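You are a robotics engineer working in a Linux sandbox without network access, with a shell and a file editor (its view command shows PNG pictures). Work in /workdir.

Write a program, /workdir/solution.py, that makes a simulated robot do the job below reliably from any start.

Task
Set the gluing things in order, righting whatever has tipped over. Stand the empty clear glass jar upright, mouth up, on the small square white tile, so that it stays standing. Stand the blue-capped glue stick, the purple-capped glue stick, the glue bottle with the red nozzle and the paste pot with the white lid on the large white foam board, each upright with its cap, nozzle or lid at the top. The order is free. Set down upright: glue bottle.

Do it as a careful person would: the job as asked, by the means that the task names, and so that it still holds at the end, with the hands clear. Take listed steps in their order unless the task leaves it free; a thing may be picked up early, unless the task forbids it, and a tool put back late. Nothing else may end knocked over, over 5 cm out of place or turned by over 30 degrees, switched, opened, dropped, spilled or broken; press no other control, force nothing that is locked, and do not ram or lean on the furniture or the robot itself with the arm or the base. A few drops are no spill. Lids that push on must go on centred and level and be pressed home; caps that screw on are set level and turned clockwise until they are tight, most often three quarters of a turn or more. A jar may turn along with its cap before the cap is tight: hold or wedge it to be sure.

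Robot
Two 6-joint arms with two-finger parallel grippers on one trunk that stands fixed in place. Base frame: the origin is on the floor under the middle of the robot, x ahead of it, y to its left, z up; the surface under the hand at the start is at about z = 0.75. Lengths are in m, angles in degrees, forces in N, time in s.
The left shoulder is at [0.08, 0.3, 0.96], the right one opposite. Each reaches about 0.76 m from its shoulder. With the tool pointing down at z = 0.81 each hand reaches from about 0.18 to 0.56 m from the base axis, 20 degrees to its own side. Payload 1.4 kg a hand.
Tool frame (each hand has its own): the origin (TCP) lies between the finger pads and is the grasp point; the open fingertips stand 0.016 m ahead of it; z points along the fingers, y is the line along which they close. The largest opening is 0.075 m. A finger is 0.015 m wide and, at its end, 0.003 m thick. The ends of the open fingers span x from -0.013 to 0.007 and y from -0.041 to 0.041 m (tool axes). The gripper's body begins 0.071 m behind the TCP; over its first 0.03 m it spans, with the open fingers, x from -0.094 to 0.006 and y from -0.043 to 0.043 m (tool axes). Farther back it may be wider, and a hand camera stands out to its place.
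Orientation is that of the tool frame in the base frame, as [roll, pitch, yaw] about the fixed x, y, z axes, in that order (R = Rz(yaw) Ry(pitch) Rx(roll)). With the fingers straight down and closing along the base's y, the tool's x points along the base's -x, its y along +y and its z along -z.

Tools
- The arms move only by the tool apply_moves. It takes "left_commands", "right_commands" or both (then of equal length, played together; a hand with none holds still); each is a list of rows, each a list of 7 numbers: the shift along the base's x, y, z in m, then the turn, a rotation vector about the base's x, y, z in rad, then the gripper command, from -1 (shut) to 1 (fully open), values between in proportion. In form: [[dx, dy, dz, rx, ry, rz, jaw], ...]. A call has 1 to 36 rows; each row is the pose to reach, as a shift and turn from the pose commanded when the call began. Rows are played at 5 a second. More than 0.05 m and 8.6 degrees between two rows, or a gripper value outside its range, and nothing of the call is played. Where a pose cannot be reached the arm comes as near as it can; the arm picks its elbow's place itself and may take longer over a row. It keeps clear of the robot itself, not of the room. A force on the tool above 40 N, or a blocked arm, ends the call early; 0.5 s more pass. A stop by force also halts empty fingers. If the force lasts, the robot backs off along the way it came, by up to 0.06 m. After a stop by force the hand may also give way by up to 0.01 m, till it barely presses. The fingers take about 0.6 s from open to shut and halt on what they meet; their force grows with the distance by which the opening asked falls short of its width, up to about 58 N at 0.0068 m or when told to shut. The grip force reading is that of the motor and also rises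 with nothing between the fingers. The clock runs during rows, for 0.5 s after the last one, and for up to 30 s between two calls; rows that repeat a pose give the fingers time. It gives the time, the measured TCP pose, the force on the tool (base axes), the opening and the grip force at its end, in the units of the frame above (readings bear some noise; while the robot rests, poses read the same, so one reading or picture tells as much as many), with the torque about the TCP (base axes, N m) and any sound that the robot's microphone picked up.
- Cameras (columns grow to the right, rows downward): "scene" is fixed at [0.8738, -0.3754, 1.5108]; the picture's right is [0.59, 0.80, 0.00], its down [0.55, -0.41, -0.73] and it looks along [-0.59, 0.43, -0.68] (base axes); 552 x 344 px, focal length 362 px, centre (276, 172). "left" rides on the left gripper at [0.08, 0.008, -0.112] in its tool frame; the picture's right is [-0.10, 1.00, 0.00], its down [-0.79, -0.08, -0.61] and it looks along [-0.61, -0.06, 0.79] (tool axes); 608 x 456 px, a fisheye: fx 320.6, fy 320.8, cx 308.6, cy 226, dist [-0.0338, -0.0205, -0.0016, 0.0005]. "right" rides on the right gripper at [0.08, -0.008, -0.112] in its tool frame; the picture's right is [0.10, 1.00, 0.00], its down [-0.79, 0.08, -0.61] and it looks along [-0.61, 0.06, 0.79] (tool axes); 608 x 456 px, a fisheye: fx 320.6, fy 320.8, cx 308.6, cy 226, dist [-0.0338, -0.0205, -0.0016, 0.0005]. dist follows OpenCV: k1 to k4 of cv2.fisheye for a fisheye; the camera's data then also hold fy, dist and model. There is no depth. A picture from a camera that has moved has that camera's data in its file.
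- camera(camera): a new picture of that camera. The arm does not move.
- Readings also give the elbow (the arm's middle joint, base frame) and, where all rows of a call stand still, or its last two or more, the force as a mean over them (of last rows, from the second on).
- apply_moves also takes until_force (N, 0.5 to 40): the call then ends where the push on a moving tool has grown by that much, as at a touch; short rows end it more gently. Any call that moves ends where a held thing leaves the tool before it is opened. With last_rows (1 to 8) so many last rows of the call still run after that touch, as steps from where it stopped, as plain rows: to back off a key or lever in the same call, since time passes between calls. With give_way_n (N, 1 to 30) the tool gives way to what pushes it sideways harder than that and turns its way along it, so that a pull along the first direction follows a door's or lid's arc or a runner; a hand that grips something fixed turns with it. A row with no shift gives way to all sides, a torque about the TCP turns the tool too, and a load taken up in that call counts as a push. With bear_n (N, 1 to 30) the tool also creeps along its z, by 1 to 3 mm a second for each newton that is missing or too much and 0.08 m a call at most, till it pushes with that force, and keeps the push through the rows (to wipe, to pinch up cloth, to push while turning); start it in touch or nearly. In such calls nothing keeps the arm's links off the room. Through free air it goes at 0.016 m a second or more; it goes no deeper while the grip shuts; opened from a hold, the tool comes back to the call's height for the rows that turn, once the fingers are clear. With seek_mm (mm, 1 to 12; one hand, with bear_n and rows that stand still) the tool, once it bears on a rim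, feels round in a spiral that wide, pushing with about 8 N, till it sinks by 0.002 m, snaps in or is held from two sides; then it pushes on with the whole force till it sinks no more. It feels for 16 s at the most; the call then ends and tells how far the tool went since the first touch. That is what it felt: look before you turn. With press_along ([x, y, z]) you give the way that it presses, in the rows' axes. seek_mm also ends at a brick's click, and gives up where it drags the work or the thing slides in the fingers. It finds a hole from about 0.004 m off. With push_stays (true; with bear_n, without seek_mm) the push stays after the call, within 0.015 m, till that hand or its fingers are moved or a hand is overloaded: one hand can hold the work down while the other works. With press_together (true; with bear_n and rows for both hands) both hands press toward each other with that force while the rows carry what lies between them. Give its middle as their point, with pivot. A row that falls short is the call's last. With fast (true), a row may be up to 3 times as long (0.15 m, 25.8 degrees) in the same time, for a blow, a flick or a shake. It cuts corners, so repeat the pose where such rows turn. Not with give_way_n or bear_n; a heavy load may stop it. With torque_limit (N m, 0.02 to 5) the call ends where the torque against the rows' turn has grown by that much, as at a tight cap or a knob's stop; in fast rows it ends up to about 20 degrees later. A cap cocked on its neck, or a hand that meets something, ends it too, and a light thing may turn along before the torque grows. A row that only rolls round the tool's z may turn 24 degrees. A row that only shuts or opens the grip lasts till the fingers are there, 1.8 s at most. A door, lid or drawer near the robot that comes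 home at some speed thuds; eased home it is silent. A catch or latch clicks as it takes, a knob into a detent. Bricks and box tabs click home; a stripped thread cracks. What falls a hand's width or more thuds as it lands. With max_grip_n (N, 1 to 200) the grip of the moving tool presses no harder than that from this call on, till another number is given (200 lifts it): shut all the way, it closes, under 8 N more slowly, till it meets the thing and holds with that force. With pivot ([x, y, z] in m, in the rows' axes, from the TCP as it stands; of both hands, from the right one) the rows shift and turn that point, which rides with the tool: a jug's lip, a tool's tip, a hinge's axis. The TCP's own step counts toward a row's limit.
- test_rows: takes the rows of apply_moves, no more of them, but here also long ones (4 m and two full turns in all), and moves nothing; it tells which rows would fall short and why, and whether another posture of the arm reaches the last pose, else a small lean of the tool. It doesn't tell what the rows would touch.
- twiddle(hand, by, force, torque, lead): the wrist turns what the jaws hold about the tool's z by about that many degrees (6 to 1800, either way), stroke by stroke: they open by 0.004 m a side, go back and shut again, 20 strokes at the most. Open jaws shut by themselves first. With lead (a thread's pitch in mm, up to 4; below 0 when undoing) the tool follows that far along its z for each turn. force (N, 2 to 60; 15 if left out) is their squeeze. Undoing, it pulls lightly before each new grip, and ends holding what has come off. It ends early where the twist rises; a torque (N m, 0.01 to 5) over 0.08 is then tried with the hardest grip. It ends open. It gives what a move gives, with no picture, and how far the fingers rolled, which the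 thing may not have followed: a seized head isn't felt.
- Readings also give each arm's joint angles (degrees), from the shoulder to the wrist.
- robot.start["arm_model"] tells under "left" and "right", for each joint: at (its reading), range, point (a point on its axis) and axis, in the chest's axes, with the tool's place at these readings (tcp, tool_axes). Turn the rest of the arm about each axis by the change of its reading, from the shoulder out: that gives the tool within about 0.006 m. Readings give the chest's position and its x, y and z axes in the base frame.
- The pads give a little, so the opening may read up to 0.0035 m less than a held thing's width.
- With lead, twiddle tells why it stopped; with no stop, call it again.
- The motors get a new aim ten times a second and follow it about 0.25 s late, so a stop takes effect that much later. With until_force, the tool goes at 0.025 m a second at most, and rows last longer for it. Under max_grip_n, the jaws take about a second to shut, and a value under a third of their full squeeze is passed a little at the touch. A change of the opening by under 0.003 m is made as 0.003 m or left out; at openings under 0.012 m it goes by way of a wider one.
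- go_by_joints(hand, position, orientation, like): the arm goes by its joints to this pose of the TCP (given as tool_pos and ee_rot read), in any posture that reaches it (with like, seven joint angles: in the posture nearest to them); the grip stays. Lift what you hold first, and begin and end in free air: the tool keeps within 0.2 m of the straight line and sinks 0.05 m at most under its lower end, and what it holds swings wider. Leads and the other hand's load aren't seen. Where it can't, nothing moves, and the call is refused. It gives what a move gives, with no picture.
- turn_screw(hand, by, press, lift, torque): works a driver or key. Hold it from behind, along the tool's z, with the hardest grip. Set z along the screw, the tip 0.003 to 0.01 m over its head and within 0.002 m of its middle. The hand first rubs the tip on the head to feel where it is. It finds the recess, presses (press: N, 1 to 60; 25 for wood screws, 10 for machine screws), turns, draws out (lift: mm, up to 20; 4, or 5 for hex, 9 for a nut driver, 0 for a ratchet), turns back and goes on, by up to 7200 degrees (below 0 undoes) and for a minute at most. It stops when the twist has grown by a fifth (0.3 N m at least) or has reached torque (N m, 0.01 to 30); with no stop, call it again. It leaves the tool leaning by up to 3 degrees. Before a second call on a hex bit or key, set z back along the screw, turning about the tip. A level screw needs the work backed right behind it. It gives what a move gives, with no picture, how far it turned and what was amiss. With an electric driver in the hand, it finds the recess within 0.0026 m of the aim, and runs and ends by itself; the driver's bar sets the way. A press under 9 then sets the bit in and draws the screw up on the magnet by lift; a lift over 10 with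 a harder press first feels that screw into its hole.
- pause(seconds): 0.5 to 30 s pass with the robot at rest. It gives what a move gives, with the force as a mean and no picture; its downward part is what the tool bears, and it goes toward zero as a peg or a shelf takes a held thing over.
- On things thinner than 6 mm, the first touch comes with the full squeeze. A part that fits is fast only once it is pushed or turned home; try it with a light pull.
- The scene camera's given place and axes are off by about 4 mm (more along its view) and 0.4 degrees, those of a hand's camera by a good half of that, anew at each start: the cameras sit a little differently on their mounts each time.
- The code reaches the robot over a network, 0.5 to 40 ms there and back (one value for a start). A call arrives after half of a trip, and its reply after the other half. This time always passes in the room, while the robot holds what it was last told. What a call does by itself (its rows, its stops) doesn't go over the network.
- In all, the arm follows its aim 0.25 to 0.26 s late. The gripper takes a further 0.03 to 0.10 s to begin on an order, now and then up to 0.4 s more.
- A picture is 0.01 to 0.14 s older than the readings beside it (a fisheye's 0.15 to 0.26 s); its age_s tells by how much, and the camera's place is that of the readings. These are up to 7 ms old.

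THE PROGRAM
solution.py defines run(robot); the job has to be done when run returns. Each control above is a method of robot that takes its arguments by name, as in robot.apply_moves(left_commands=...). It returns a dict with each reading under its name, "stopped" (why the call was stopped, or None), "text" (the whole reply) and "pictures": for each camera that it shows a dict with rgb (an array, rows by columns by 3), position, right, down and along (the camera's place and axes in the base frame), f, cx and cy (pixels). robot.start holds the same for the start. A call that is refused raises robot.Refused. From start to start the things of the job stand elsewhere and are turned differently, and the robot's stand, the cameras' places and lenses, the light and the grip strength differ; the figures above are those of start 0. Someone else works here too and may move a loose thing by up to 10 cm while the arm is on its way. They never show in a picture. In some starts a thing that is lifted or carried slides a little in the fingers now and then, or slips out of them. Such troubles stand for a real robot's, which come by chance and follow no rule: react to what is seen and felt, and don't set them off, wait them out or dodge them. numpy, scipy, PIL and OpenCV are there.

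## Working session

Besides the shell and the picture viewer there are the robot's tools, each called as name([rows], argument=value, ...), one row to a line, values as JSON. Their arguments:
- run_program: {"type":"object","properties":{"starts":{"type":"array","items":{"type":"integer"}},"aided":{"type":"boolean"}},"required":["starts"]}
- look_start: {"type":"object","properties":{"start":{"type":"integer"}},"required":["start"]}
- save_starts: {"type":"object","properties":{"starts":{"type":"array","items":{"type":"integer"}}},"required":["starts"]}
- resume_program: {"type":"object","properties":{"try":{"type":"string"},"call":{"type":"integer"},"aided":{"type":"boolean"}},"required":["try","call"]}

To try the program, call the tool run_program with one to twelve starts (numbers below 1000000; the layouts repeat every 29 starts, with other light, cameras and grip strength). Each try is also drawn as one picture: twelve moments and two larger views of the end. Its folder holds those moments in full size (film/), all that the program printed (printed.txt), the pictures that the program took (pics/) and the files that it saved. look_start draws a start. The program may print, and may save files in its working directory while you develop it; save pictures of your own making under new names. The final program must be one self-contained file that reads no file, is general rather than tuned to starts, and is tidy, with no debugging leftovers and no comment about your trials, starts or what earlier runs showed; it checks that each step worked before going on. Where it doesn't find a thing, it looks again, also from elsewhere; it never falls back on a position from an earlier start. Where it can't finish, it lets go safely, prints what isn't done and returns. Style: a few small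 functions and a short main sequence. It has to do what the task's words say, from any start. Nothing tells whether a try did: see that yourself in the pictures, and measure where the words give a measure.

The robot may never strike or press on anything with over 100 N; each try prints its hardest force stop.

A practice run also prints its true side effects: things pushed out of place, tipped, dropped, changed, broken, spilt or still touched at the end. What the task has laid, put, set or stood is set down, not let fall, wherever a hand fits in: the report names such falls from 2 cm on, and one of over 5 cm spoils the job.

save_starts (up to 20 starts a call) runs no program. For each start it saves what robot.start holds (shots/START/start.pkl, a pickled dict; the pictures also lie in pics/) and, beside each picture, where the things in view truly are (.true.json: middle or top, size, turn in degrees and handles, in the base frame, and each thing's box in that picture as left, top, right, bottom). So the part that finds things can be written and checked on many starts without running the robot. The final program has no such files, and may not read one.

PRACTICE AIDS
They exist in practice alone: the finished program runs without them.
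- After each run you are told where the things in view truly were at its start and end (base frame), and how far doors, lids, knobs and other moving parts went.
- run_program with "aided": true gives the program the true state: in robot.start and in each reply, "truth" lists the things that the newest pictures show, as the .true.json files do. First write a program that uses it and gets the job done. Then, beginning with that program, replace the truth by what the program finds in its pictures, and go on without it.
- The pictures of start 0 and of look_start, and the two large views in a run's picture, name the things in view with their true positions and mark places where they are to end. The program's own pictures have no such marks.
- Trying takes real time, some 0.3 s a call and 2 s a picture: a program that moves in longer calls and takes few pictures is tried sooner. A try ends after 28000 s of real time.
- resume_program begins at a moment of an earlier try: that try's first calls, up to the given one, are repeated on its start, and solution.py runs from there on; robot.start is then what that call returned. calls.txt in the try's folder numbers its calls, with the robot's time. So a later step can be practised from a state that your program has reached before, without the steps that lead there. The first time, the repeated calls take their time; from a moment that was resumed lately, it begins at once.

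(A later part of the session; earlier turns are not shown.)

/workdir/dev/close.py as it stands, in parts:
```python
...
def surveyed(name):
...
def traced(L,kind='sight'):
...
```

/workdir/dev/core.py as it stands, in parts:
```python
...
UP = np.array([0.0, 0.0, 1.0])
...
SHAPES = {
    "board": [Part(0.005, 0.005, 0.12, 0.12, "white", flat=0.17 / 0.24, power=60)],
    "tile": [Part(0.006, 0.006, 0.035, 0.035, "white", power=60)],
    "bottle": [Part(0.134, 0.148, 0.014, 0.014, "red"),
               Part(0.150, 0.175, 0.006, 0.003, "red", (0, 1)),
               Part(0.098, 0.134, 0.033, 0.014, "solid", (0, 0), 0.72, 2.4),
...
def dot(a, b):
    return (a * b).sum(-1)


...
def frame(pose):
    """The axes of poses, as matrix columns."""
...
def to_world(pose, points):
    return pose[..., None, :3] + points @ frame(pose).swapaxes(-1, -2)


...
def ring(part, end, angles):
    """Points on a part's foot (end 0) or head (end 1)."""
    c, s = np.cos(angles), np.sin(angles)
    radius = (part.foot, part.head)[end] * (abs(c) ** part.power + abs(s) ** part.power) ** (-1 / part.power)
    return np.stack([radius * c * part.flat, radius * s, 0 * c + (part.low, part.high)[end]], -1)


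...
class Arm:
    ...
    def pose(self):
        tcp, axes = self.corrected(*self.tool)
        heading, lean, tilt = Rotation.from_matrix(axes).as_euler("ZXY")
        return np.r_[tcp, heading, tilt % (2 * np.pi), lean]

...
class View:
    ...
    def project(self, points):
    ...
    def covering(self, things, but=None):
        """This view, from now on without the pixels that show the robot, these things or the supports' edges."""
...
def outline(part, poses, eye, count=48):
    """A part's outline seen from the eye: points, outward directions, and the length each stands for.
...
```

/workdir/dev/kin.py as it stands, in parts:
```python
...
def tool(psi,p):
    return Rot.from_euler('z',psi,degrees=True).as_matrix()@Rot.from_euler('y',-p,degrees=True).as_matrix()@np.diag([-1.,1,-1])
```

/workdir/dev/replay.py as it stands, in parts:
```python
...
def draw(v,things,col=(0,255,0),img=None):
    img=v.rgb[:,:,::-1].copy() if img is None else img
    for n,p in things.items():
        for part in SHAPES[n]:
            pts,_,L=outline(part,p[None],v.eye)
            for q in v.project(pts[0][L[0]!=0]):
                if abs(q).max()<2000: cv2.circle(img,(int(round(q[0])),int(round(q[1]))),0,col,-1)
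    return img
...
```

View /workdir/view/c.png

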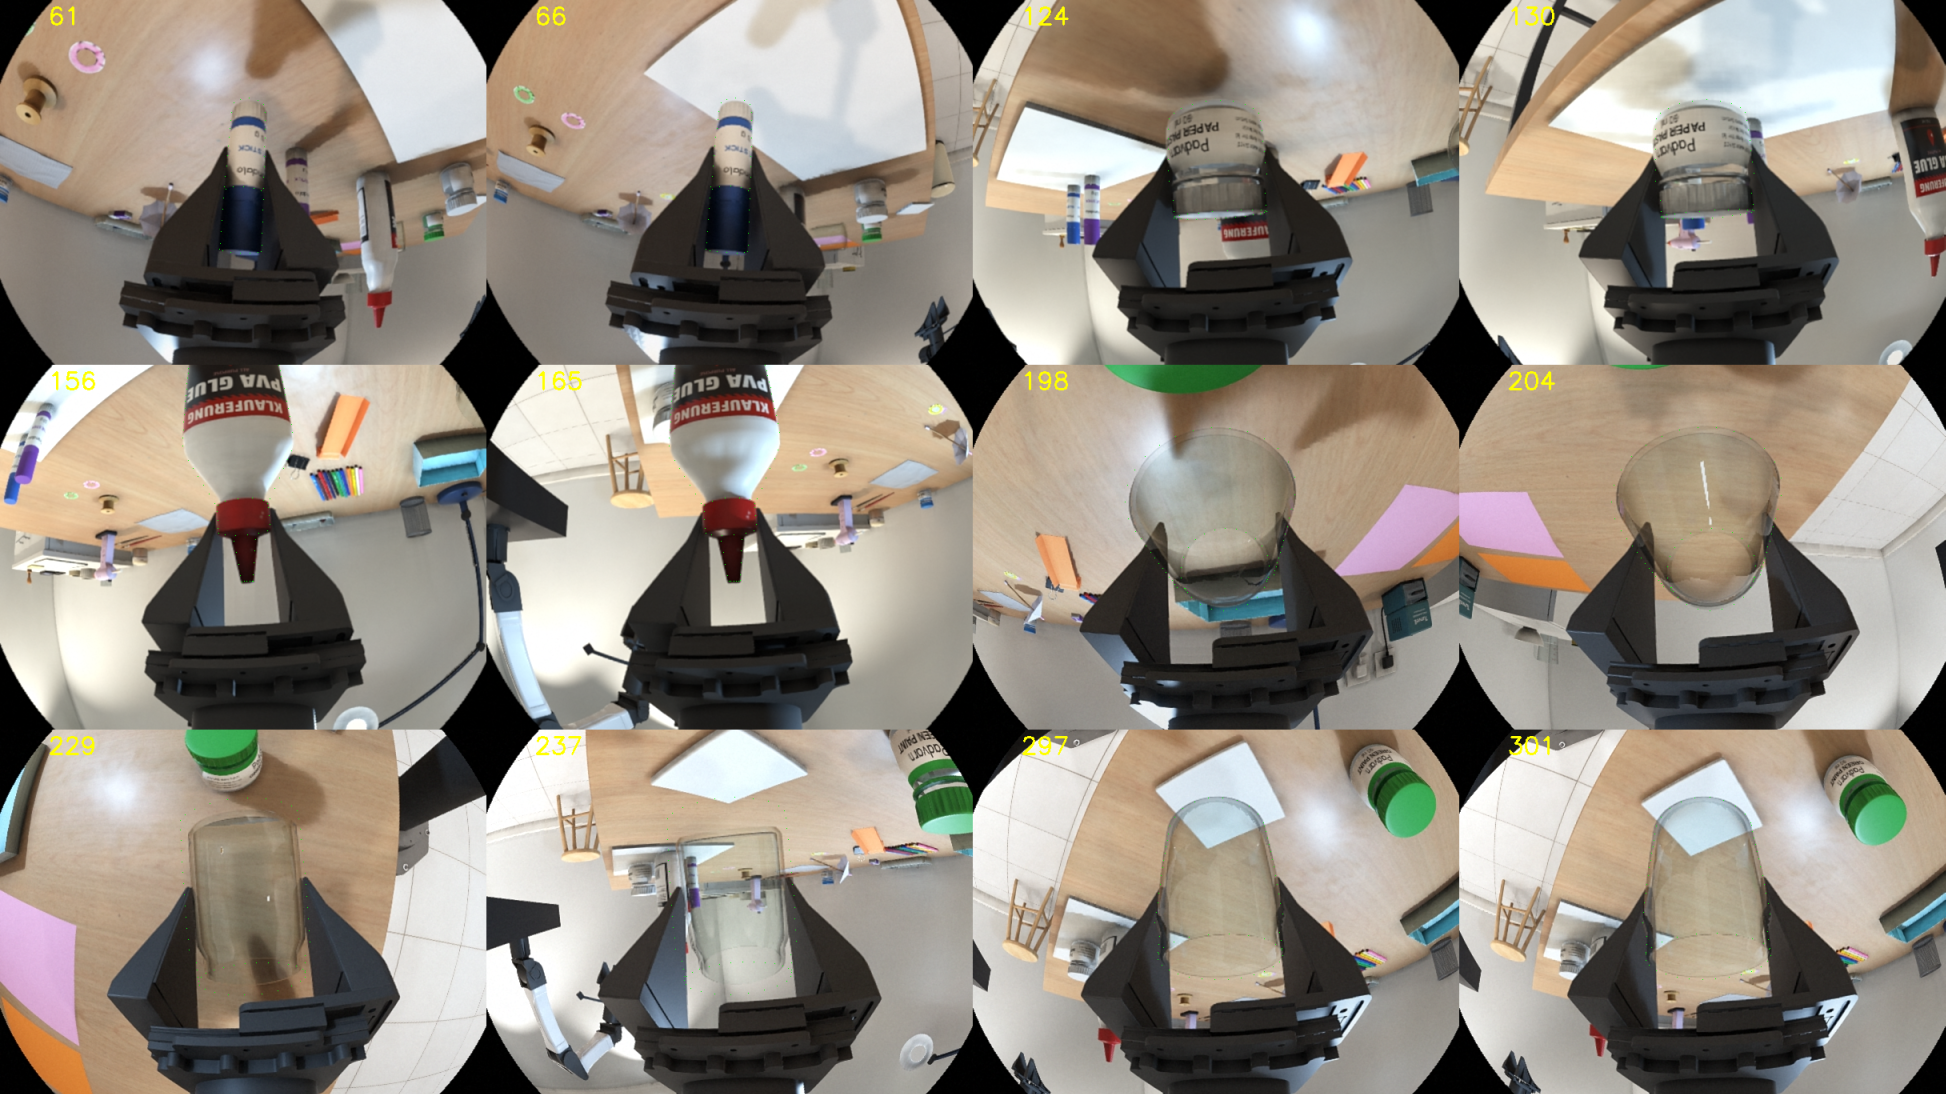

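```bash
cd /workdir/dev; cat > tslide.py <<'E'
from sets import *
def detail(rgb,s0=1.0,s1=3.0,k=0.03):
    L=np.log(rgb.astype(np.float32).mean(2)+8)
    return np.tanh((cv2.GaussianBlur(L,(0,0),s0)-cv2.GaussianBlur(L,(0,0),s1))/k)
def samp(v,D,pts):
    px=v.project(pts); return map_coordinates(D+v.blind,[px[...,1],px[...,0]],order=1,cval=np.nan)
def surface(name,pose,eye):
    ang=np.linspace(0,2*np.pi,48,endpoint=False); out=[]
    for part in SHAPES[name]:
        for u in np.linspace(0,1,int((part.high-part.low)/0.002)+1):
            out.append((1-u)*ring(part,0,ang)+u*ring(part,1,ang))
    p=np.vstack(out); e=(eye-pose[:3])@frame(pose)
    return p if name=='jar' else p[dot(e-p,p*[1,1,0])>0]
def match(name,v0,p0,v1,poses,**kw):
    pts=surface(name,p0,v0.eye); a=samp(v0.covering({}),detail(v0.rgb,**kw),to_world(p0,pts)); ok=np.isfinite(a); pts,a=pts[ok],a[ok]
    b=np.nan_to_num(samp(v1.covering({}),detail(v1.rgb,**kw),to_world(poses,pts)))
    return b@a/np.sqrt((a@a)*(b*b).sum(-1)+1e-9)
if __name__=='__main__':
  for run in sys.argv[1:]:
    L,b,views=surveyed(run); H=traced(L,'held'); V=lambda i:[v for v in views if v.i<=i and v.arm][-1]
    for (i,n,P),(j,m,Q) in zip(H[::2],H[1::2]):
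        if n!=m: continue
        drops=np.arange(-10,40)/1000; poses=Q[0]-drops[:,None]*np.r_[UP,0,0,0]
        s=match(n,V(i),P[0],V(j),poses); k=s.argmax(); far=s[abs(drops-drops[k])>0.005].max()
        print(run[4:],i,j,n[:5],'zero %.2f best %.2f at %d other %.2f'%(s[10],s[k],drops[k]*1e3,far))
E
python tslide.py 011_start1 011_start3 011_start4 011_start6
```

```text
start1 61 67 blue  zero 0.85 best 0.85 at 0 other 0.35
start1 97 105 purpl zero 0.68 best 0.68 at 0 other 0.33
start1 133 140 paste zero 0.71 best 0.71 at 0 other 0.25
start1 163 169 bottl zero 0.46 best 0.53 at 1 other 0.14
start1 198 204 jar zero 0.31 best 0.31 at 0 other 0.07
start1 229 237 jar zero -0.02 best 0.05 at 38 other 0.04
start1 297 301 jar zero 0.62 best 0.62 at 0 other 0.45
start3 68 73 blue  zero 0.87 best 0.87 at 0 other 0.41
start3 101 105 purpl zero 0.80 best 0.80 at 0 other 0.41
start3 133 137 paste zero 0.68 best 0.68 at 0 other 0.17
start3 160 165 bottl zero 0.79 best 0.79 at 0 other 0.27
start3 191 199 jar zero 0.38 best 0.38 at 0 other 0.05
start3 231 238 jar zero 0.17 best 0.20 at 7 other 0.17
start4 61 66 blue  zero 0.92 best 0.92 at 0 other 0.33
start4 92 97 purpl zero 0.83 best 0.83 at 0 other 0.37
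start4 124 130 paste zero 0.68 best 0.68 at 0 other 0.25
start4 156 165 bottl zero 0.84 best 0.84 at 0 other 0.24
start4 195 202 jar zero 0.48 best 0.48 at 0 other 0.17
start4 230 238 jar zero 0.33 best 0.33 at -1 other 0.30
start6 62 68 blue  zero 0.88 best 0.88 at 0 other 0.48
start6 100 103 purpl zero 0.80 best 0.80 at 0 other 0.41
start6 136 141 paste zero -0.01 best 0.27 at 28 other 0.17
start6 205 213 jar zero 0.16 best 0.30 at -1 other 0.14
start6 238 243 jar zero -0.01 best 0.03 at 3 other 0.02
start6 271 275 bottl zero 0.45 best 0.59 at 2 other 0.22
```

```bash
cd /workdir/dev; cat > /tmp/v.py <<'E'
import sys; sys.path.insert(0,'/workdir/dev')
from tslide import *
im=[];im2=[]
for run,ids in (('011_start3',(231,238)),('011_start4',(230,238)),('011_start6',(238,243))):
    L,b,views=surveyed(run)
    for i,n,P in traced(L,'held'):
        if i in ids:
            v=[v for v in views if v.i<=i and v.arm][-1]; img=draw(v,{n:P[0]}); cv2.putText(img,str(i),(200,60),0,1,(0,255,255),2)
            im.append(img[40:360,170:450]); im2.append(np.repeat((detail(v.rgb)*127+128).astype(np.uint8)[40:360,170:450,None],3,2))
cv2.imwrite('/workdir/view/c.png',np.vstack([np.hstack(im),np.hstack(im2)]))
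E
python /tmp/v.py; python slides.py 011
```

```text
011_start1 164 bottle [-2. -5.  8.] t3>1 w29>29; 200 jar [-1.  5. -6.] t87>86 w66>66; 227 jar [-8.  1. 14.] t91>90 w66>65; 230 jar [-12.  -0.   3.] t90>87 w65>61; 231 jar [-4.  4.  5.] t87>56 w61>60; 232 jar [ 6. -1.  6.] t56>26 w60>60; 243 jar RELEASED tilt 12
011_start3 161 bottle [ 1.  8. -2.] t3>1 w29>29; 233 jar [19. -9.  4.] t65>24 w66>66; 234 jar [ 9.  8. -4.] t24>2 w66>66
011_start4 
011_start6 137 pot [18.  5. 22.] t1>0 w50>46
```

View /workdir/view/c.png

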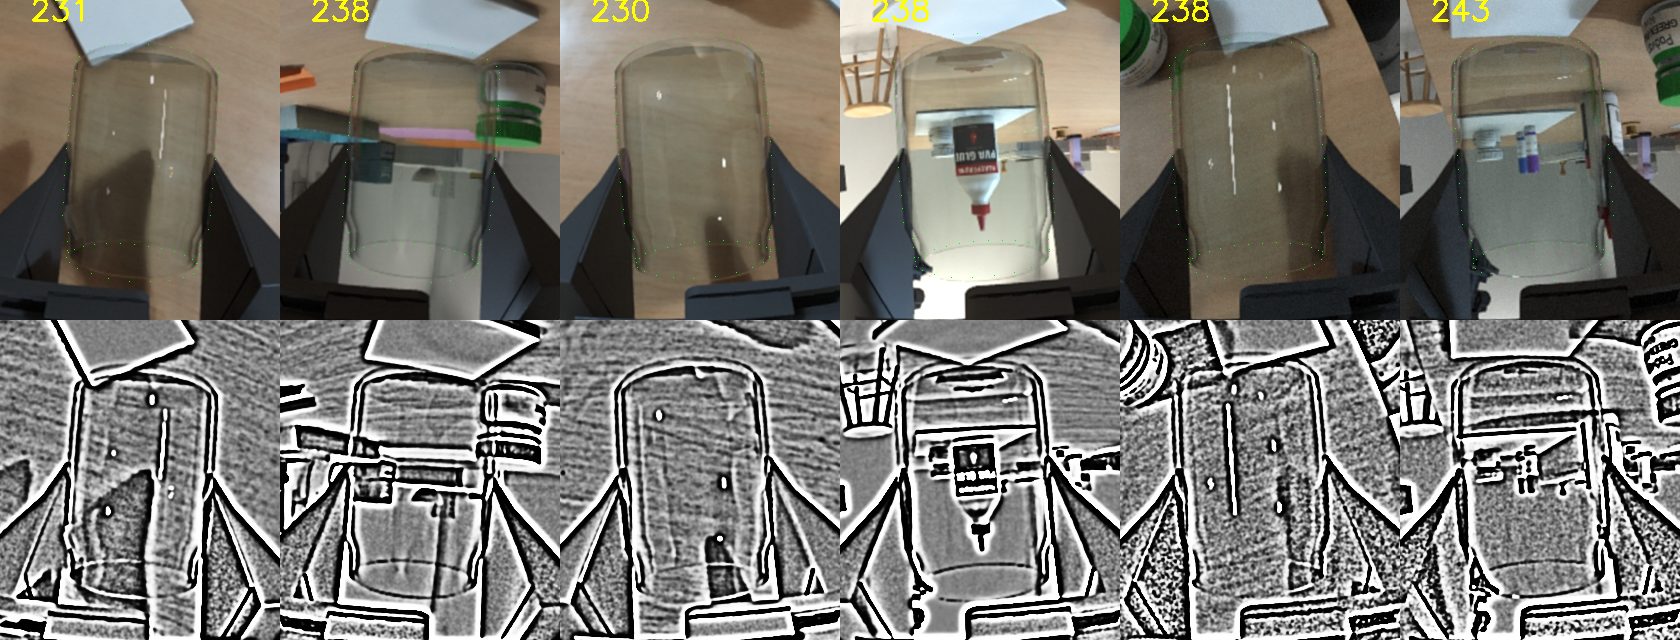

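```bash
cd /workdir/dev; cat > tslide.py <<'E'
from sets import *
KW=dict(s0=1.0,s1=3.0,k=0.03)
def detail(rgb):
    L=np.log(rgb.astype(np.float32).mean(2)+8)
    return np.tanh((cv2.GaussianBlur(L,(0,0),KW['s0'])-cv2.GaussianBlur(L,(0,0),KW['s1']))/KW['k'])
def samp(v,D,pts):
    px=v.project(pts); return map_coordinates(D+v.blind,[px[...,1],px[...,0]],order=1,cval=np.nan)
def surface(name,pose,eye):
    ang=np.linspace(0,2*np.pi,48,endpoint=False); out=[]
    for part in SHAPES[name]:
        if part.colour=='glass':
            p,o,l=(a[0] for a in outline(part,pose[None],eye,128)); q=(p[l!=0,None]+o[l!=0,None]*np.linspace(-0.004,0.003,10)[:,None]).reshape(-1,3); out.append((q-pose[:3])@frame(pose)); continue
        for u in np.linspace(0,1,int((part.high-part.low)/0.002)+1):
            p=(1-u)*ring(part,0,ang)+u*ring(part,1,ang); out.append(p[dot((eye-pose[:3])@frame(pose)-p,p*[1,1,0])>0])
    return np.vstack(out)
def match(name,v0,p0,v1,poses):
    pts=surface(name,p0,v0.eye); a=samp(v0.covering({}),detail(v0.rgb),to_world(p0,pts)); ok=np.isfinite(a); pts,a=pts[ok],a[ok]
    b=np.nan_to_num(samp(v0,detail(v1.rgb),to_world(poses,pts)))
    return b@a/np.sqrt((a@a)*(b*b).sum(-1)+1e-9)
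if __name__=='__main__':
  for run in sys.argv[1:]:
    L,b,views=surveyed(run); H=traced(L,'held'); V=lambda i:[v for v in views if v.i<=i and v.arm][-1]
    for (i,n,P),(j,m,Q) in zip(H[::2],H[1::2]):
        if n!=m or (n!='jar' and j!=141): continue
        v0,v1=V(i),V(j); up=v0.tool[1]@v1.tool[1].T@UP; o=''
        for KW in dict(s0=1.0,s1=3.0,k=0.03),dict(s0=1.0,s1=2.0,k=0.01),dict(s0=1.5,s1=4.0,k=0.03):
            drops=np.arange(-10,40)/1000; poses=P[0]-drops[:,None]*np.r_[up,0,0,0]
            s=match(n,v0,P[0],v1,poses); k=s.argmax(); far=s[abs(drops-drops[k])>0.005].max()
            o+=' | zero %.2f best %.2f at %d other %.2f'%(s[10],s[k],drops[k]*1e3,far)
        print(run[4:],i,j,n[:5],o)
E
python tslide.py 011_start1 011_start3 011_start4 011_start6
```

```text
start1 198 204 jar  | zero 0.37 best 0.40 at 1 other 0.11 | zero 0.26 best 0.32 at 1 other 0.11 | zero 0.42 best 0.43 at 1 other 0.11
start1 229 237 jar  | zero -0.14 best 0.13 at 13 other 0.11 | zero -0.12 best 0.15 at 11 other 0.10 | zero -0.04 best 0.21 at 3 other 0.15
start1 297 301 jar  | zero 0.87 best 0.87 at 0 other 0.45 | zero 0.85 best 0.85 at 0 other 0.43 | zero 0.88 best 0.88 at 0 other 0.50
start3 191 199 jar  | zero 0.62 best 0.62 at 0 other 0.24 | zero 0.62 best 0.62 at 0 other 0.22 | zero 0.55 best 0.55 at 0 other 0.27
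start3 231 238 jar  | zero 0.35 best 0.35 at 0 other 0.34 | zero 0.37 best 0.37 at 0 other 0.31 | zero 0.27 best 0.35 at 9 other 0.27
start4 195 202 jar  | zero 0.62 best 0.62 at 0 other 0.14 | zero 0.60 best 0.60 at 0 other 0.15 | zero 0.62 best 0.62 at 0 other 0.17
start4 230 238 jar  | zero 0.55 best 0.55 at 0 other 0.34 | zero 0.56 best 0.56 at 0 other 0.35 | zero 0.44 best 0.44 at 0 other 0.29
start6 136 141 paste  | zero -0.02 best 0.25 at 28 other 0.15 | zero 0.01 best 0.16 at 28 other 0.12 | zero 0.03 best 0.32 at 28 other 0.14
start6 205 213 jar  | zero 0.41 best 0.44 at 1 other 0.19 | zero 0.32 best 0.34 at 1 other 0.14 | zero 0.48 best 0.53 at 1 other 0.24
start6 238 243 jar  | zero 0.30 best 0.30 at 0 other 0.20 | zero 0.30 best 0.30 at 0 other 0.20 | zero 0.26 best 0.26 at 0 other 0.22
```

```bash
cd /workdir/dev; cat edit.py; cat mock.py | head -150
```

```text
def sub(path, pairs):
    s=open(path).read()
    for a,b in pairs:
        assert s.count(a)==1,(path,a,s.count(a))
        s=s.replace(a,b)
    open(path,'w').write(s)
"""Kinematic stand-in for the robot, only for checking the program's logic."""
import copy, sys, time
from lay import *
import core
from core import *
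from tplan import d
RGB={'white':(235,235,235),'solid':(170,170,170),'red':(190,45,45),'purple':(130,70,190),'blue':(45,85,170),'green':(45,140,65)}
class MArm(Arm):
    tcp=property(lambda s:s.tool[0],lambda s,v:setattr(s,'tool',(v,s.tool[1])))
    axes=property(lambda s:s.tool[1],lambda s,v:setattr(s,'tool',(s.tool[0],v)))
core.FRICTION[:]=0; core.camera_shift=lambda v:np.zeros(3)
class Mock:
    class Refused(Exception): pass
    def __init__(s,n,events=None):
        s.st=load(n); s.things=poses(truth(n)); rng=np.random.default_rng(n); s.events=events or (lambda m:None)
        s.start=s.st; s.arms={k:MArm(s,k) for k in('left','right')}; s.held={}; s.calls=0; s.pics=0; s.t=0; s.worst={}
        for a in s.arms.values(): a.offsets=rng.normal(size=6)*1.2*DEG
        s.rel={k:(s.arms[k].axes.T@(s.st['pictures'][k]['position']-s.arms[k].tcp),s.arms[k].axes.T@np.array([s.st['pictures'][k][q] for q in('right','down','along')]).T) for k in s.arms}
    def reply(s,stopped=None):
        r={'stopped':stopped,'text':'','time':s.t}; s.calls+=1
        for k,a in s.arms.items():
            r[k+'_tool_pos']=a.tcp.tolist(); r[k+'_ee_rot']=Rotation.from_matrix(a.axes).as_euler('xyz',degrees=True).tolist(); r[k+'_opening']=a.opening; r[k+'_wrist_force']=[0,0,0]; r[k+'_grip_force']=0
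        return r
    def pause(s,seconds): s.t+=seconds; return s.reply()
    def drop(s,k):
        n=s.held.pop(k)[0]; p=s.things[n]; w=World(); w.things=s.things; fl=w.floor(p[None,:3])[0]
        print('   mock: released',n,d(p),'low %.1f mm'%((to_world(p,skin(n))[:,2].min()-fl)*1e3))
        if abs(wrap(p[4]))<0.3: p[4]=0;p[2]=fl
        else: p[4]=np.sign(wrap(p[4]))*np.pi/2;p[2]=fl+lying_height(n)
    def apply_moves(s,left_commands=None,right_commands=None,**o):
        k='left' if left_commands else 'right'; rows=np.array(left_commands or right_commands); a=s.arms[k]; t0,R0=a.tcp,a.axes; prev=np.zeros(7)
        assert len(rows)<=36
        for r in rows:
            assert np.linalg.norm(r[:3]-prev[:3])<=0.05,'long row'
            assert (Rotation.from_rotvec(r[3:6])*Rotation.from_rotvec(prev[3:6]).inv()).magnitude()<=8.6*DEG,'turn row'
            prev=r; a.tcp=t0+r[:3]; a.axes=Rotation.from_rotvec(r[3:6]).as_matrix()@R0; s.t+=0.2
            tcp,R=a.corrected(a.tcp,a.axes)
            if linkage(a.sign,a.tcp,a.axes)[2]<-2*DEG: print('   mock: beyond limits',d(a.pose))
            want=(r[6]+1)*0.0375
            if k in s.held:
                n,p,z,w=s.held[k]; z=R@z; old=s.things[n]
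                h=np.arctan2(z[1],z[0]) if abs(z[2])<0.9 else old[3]
                s.things[n]=np.r_[tcp+R@p,h,np.arccos(z[2].clip(-1,1)) if abs(z[2])<0.9 else 0,0]
                if want>w: s.drop(k); a.opening=want
            else:
                if want<a.opening-1e-4:
                    for n,p in s.things.items():
                        if n in SUPPORTS: continue
                        line=tcp+np.linspace(-.037,.037,75)[:,None]*R[:,1]+np.array([0,0.006,0.012])[:,None,None]*R[:,2]; ins=(distance_to(n,p,line)<0.002).any(0)
                        w=(ins.sum()-4)*1e-3
                        if w>max(want,0.008):
                            off=np.linspace(-.037,.037,75)[ins].mean(); print('   mock: gripped',n,'off %.1f mm, width %.0f'%(off*1e3,w*1e3)); p[:3]-=off*R[:,1]
                            s.held[k]=(n,R.T@(p[:3]-tcp),R.T@frame(p)[:,2],w); want=w; break
                a.opening=want
            c=tcp+HAND[:,:3]@R.T
            for n,p in s.things.items():
                if n in SUPPORTS or (k in s.held and s.held[k][0]==n): continue
                g=(distance_to(n,p,c)-HAND[:,3]).min(); s.worst[n]=min(s.worst.get(n,1),g)
            s.worst['table']=min(s.worst.get('table',1),(c[:,2]-HAND[:,3]).min()-TABLE)
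        s.t+=0.5
        return s.reply(s.events(s))
    def camera(s,camera):
        s.pics+=1; pic=dict(s.st['pictures'][camera]); a=s.arms.get(camera)
        if a:
            p,R=s.rel[camera]; pic['position']=a.tcp+a.axes@p; pic['right'],pic['down'],pic['along']=(a.axes@R).T
        v=View.__new__(View); v.dist=pic.get('dist'); v.focal=np.array([pic['f'],pic.get('fy',pic['f'])]); v.centre=np.array([pic['cx'],pic['cy']])
        v.eye,v.axes=np.array(pic['position']),Rotation.from_matrix(np.array([pic[k] for k in('right','down','along')]).T).as_matrix()
        if a: tcp,T=a.corrected(a.tcp,a.axes); v.eye=tcp+T@p; v.axes=T@R
        img=np.zeros_like(pic['rgb']); img[:]=(175,142,112)
        def hull(im,pts,col):
            if ((pts-v.eye)@v.axes[:,2]).min()>0.02: cv2.fillPoly(im,[cv2.convexHull((v.project(pts)*16).astype(np.int32))],col,cv2.LINE_AA,4)
        for n,p in sorted(s.things.items(),key=lambda e:(e[0] not in SUPPORTS,-np.linalg.norm(e[1][:3]-v.eye))):
            for part in sorted(SHAPES[n],key=lambda q:q.low):
                pts=to_world(p,np.vstack([ring(part,e,np.arange(96)*np.pi/48) for e in(0,1)]))
                if part.colour=='glass':
                    m=np.zeros(img.shape[:2],np.uint8); hull(m,pts,255)
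                    if part.rims[1]: hull(m,pts[96:],60)
                    img=(img*(1-m[...,None]/255*np.array([.14,.08,.1]))).astype(np.uint8)
                elif n=='board':
                    for c in grid(np.linspace(-.068,.068,5),np.linspace(-.096,.096,5),.005): hull(img,to_world(p,c+grid([-.0172,.0172],[-.0242,.0242],0)),(235,235,235))
                else: hull(img,pts,RGB[part.colour])
        pic['rgb']=img; return {'pictures':{camera:pic}}
def topple(name,heading,shift=(0.01,0.01)):
    st={'n':0}
    def ev(m):
        for k,h in list(m.held.items()):
            if h[0]==name and st['n']>=0:
                st['n']+=1
                if st['n']==3:
                    st['n']=-1; m.held.pop(k); m.arms[k].opening=0.0; p=m.things[name]; w=World(); w.things=m.things
                    q=np.r_[p[:2]+shift,0,heading*DEG,np.pi/2,0]; q[2]=w.floor(shifted(q,0.04)[None,:3])[0]+lying_height(name); m.things[name]=q
                    print('   mock: SLIP',name,d(q)); return 'the held thing left the tool'
    return ev
def mover(name,dx,dy,turn):
    st={'n':0}
    def ev(m):
        p=m.things[name]
        if not st['n'] and not m.held and any(np.linalg.norm(a.tcp-p[:3])<0.16 for a in m.arms.values()):
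            st['n']=1; q=shifted(p,0.04)+[dx,dy,0,turn*DEG,0,0]; m.things[name]=shifted(q,-0.04); print('   mock: MOVED',name,d(m.things[name]))
    return ev
if __name__=='__main__':
    EV=eval(os.environ.get('EV','None'))
    for n in map(int,sys.argv[1:]):
        m=Mock(n,EV); t=time.time(); print('== start',n); core.run(m)
        print('calls',m.calls,'pics',m.pics,'robot s %.0f'%m.t,'cpu %.0f'%(time.time()-t),{k:round(v*1e3) for k,v in m.worst.items()})
```

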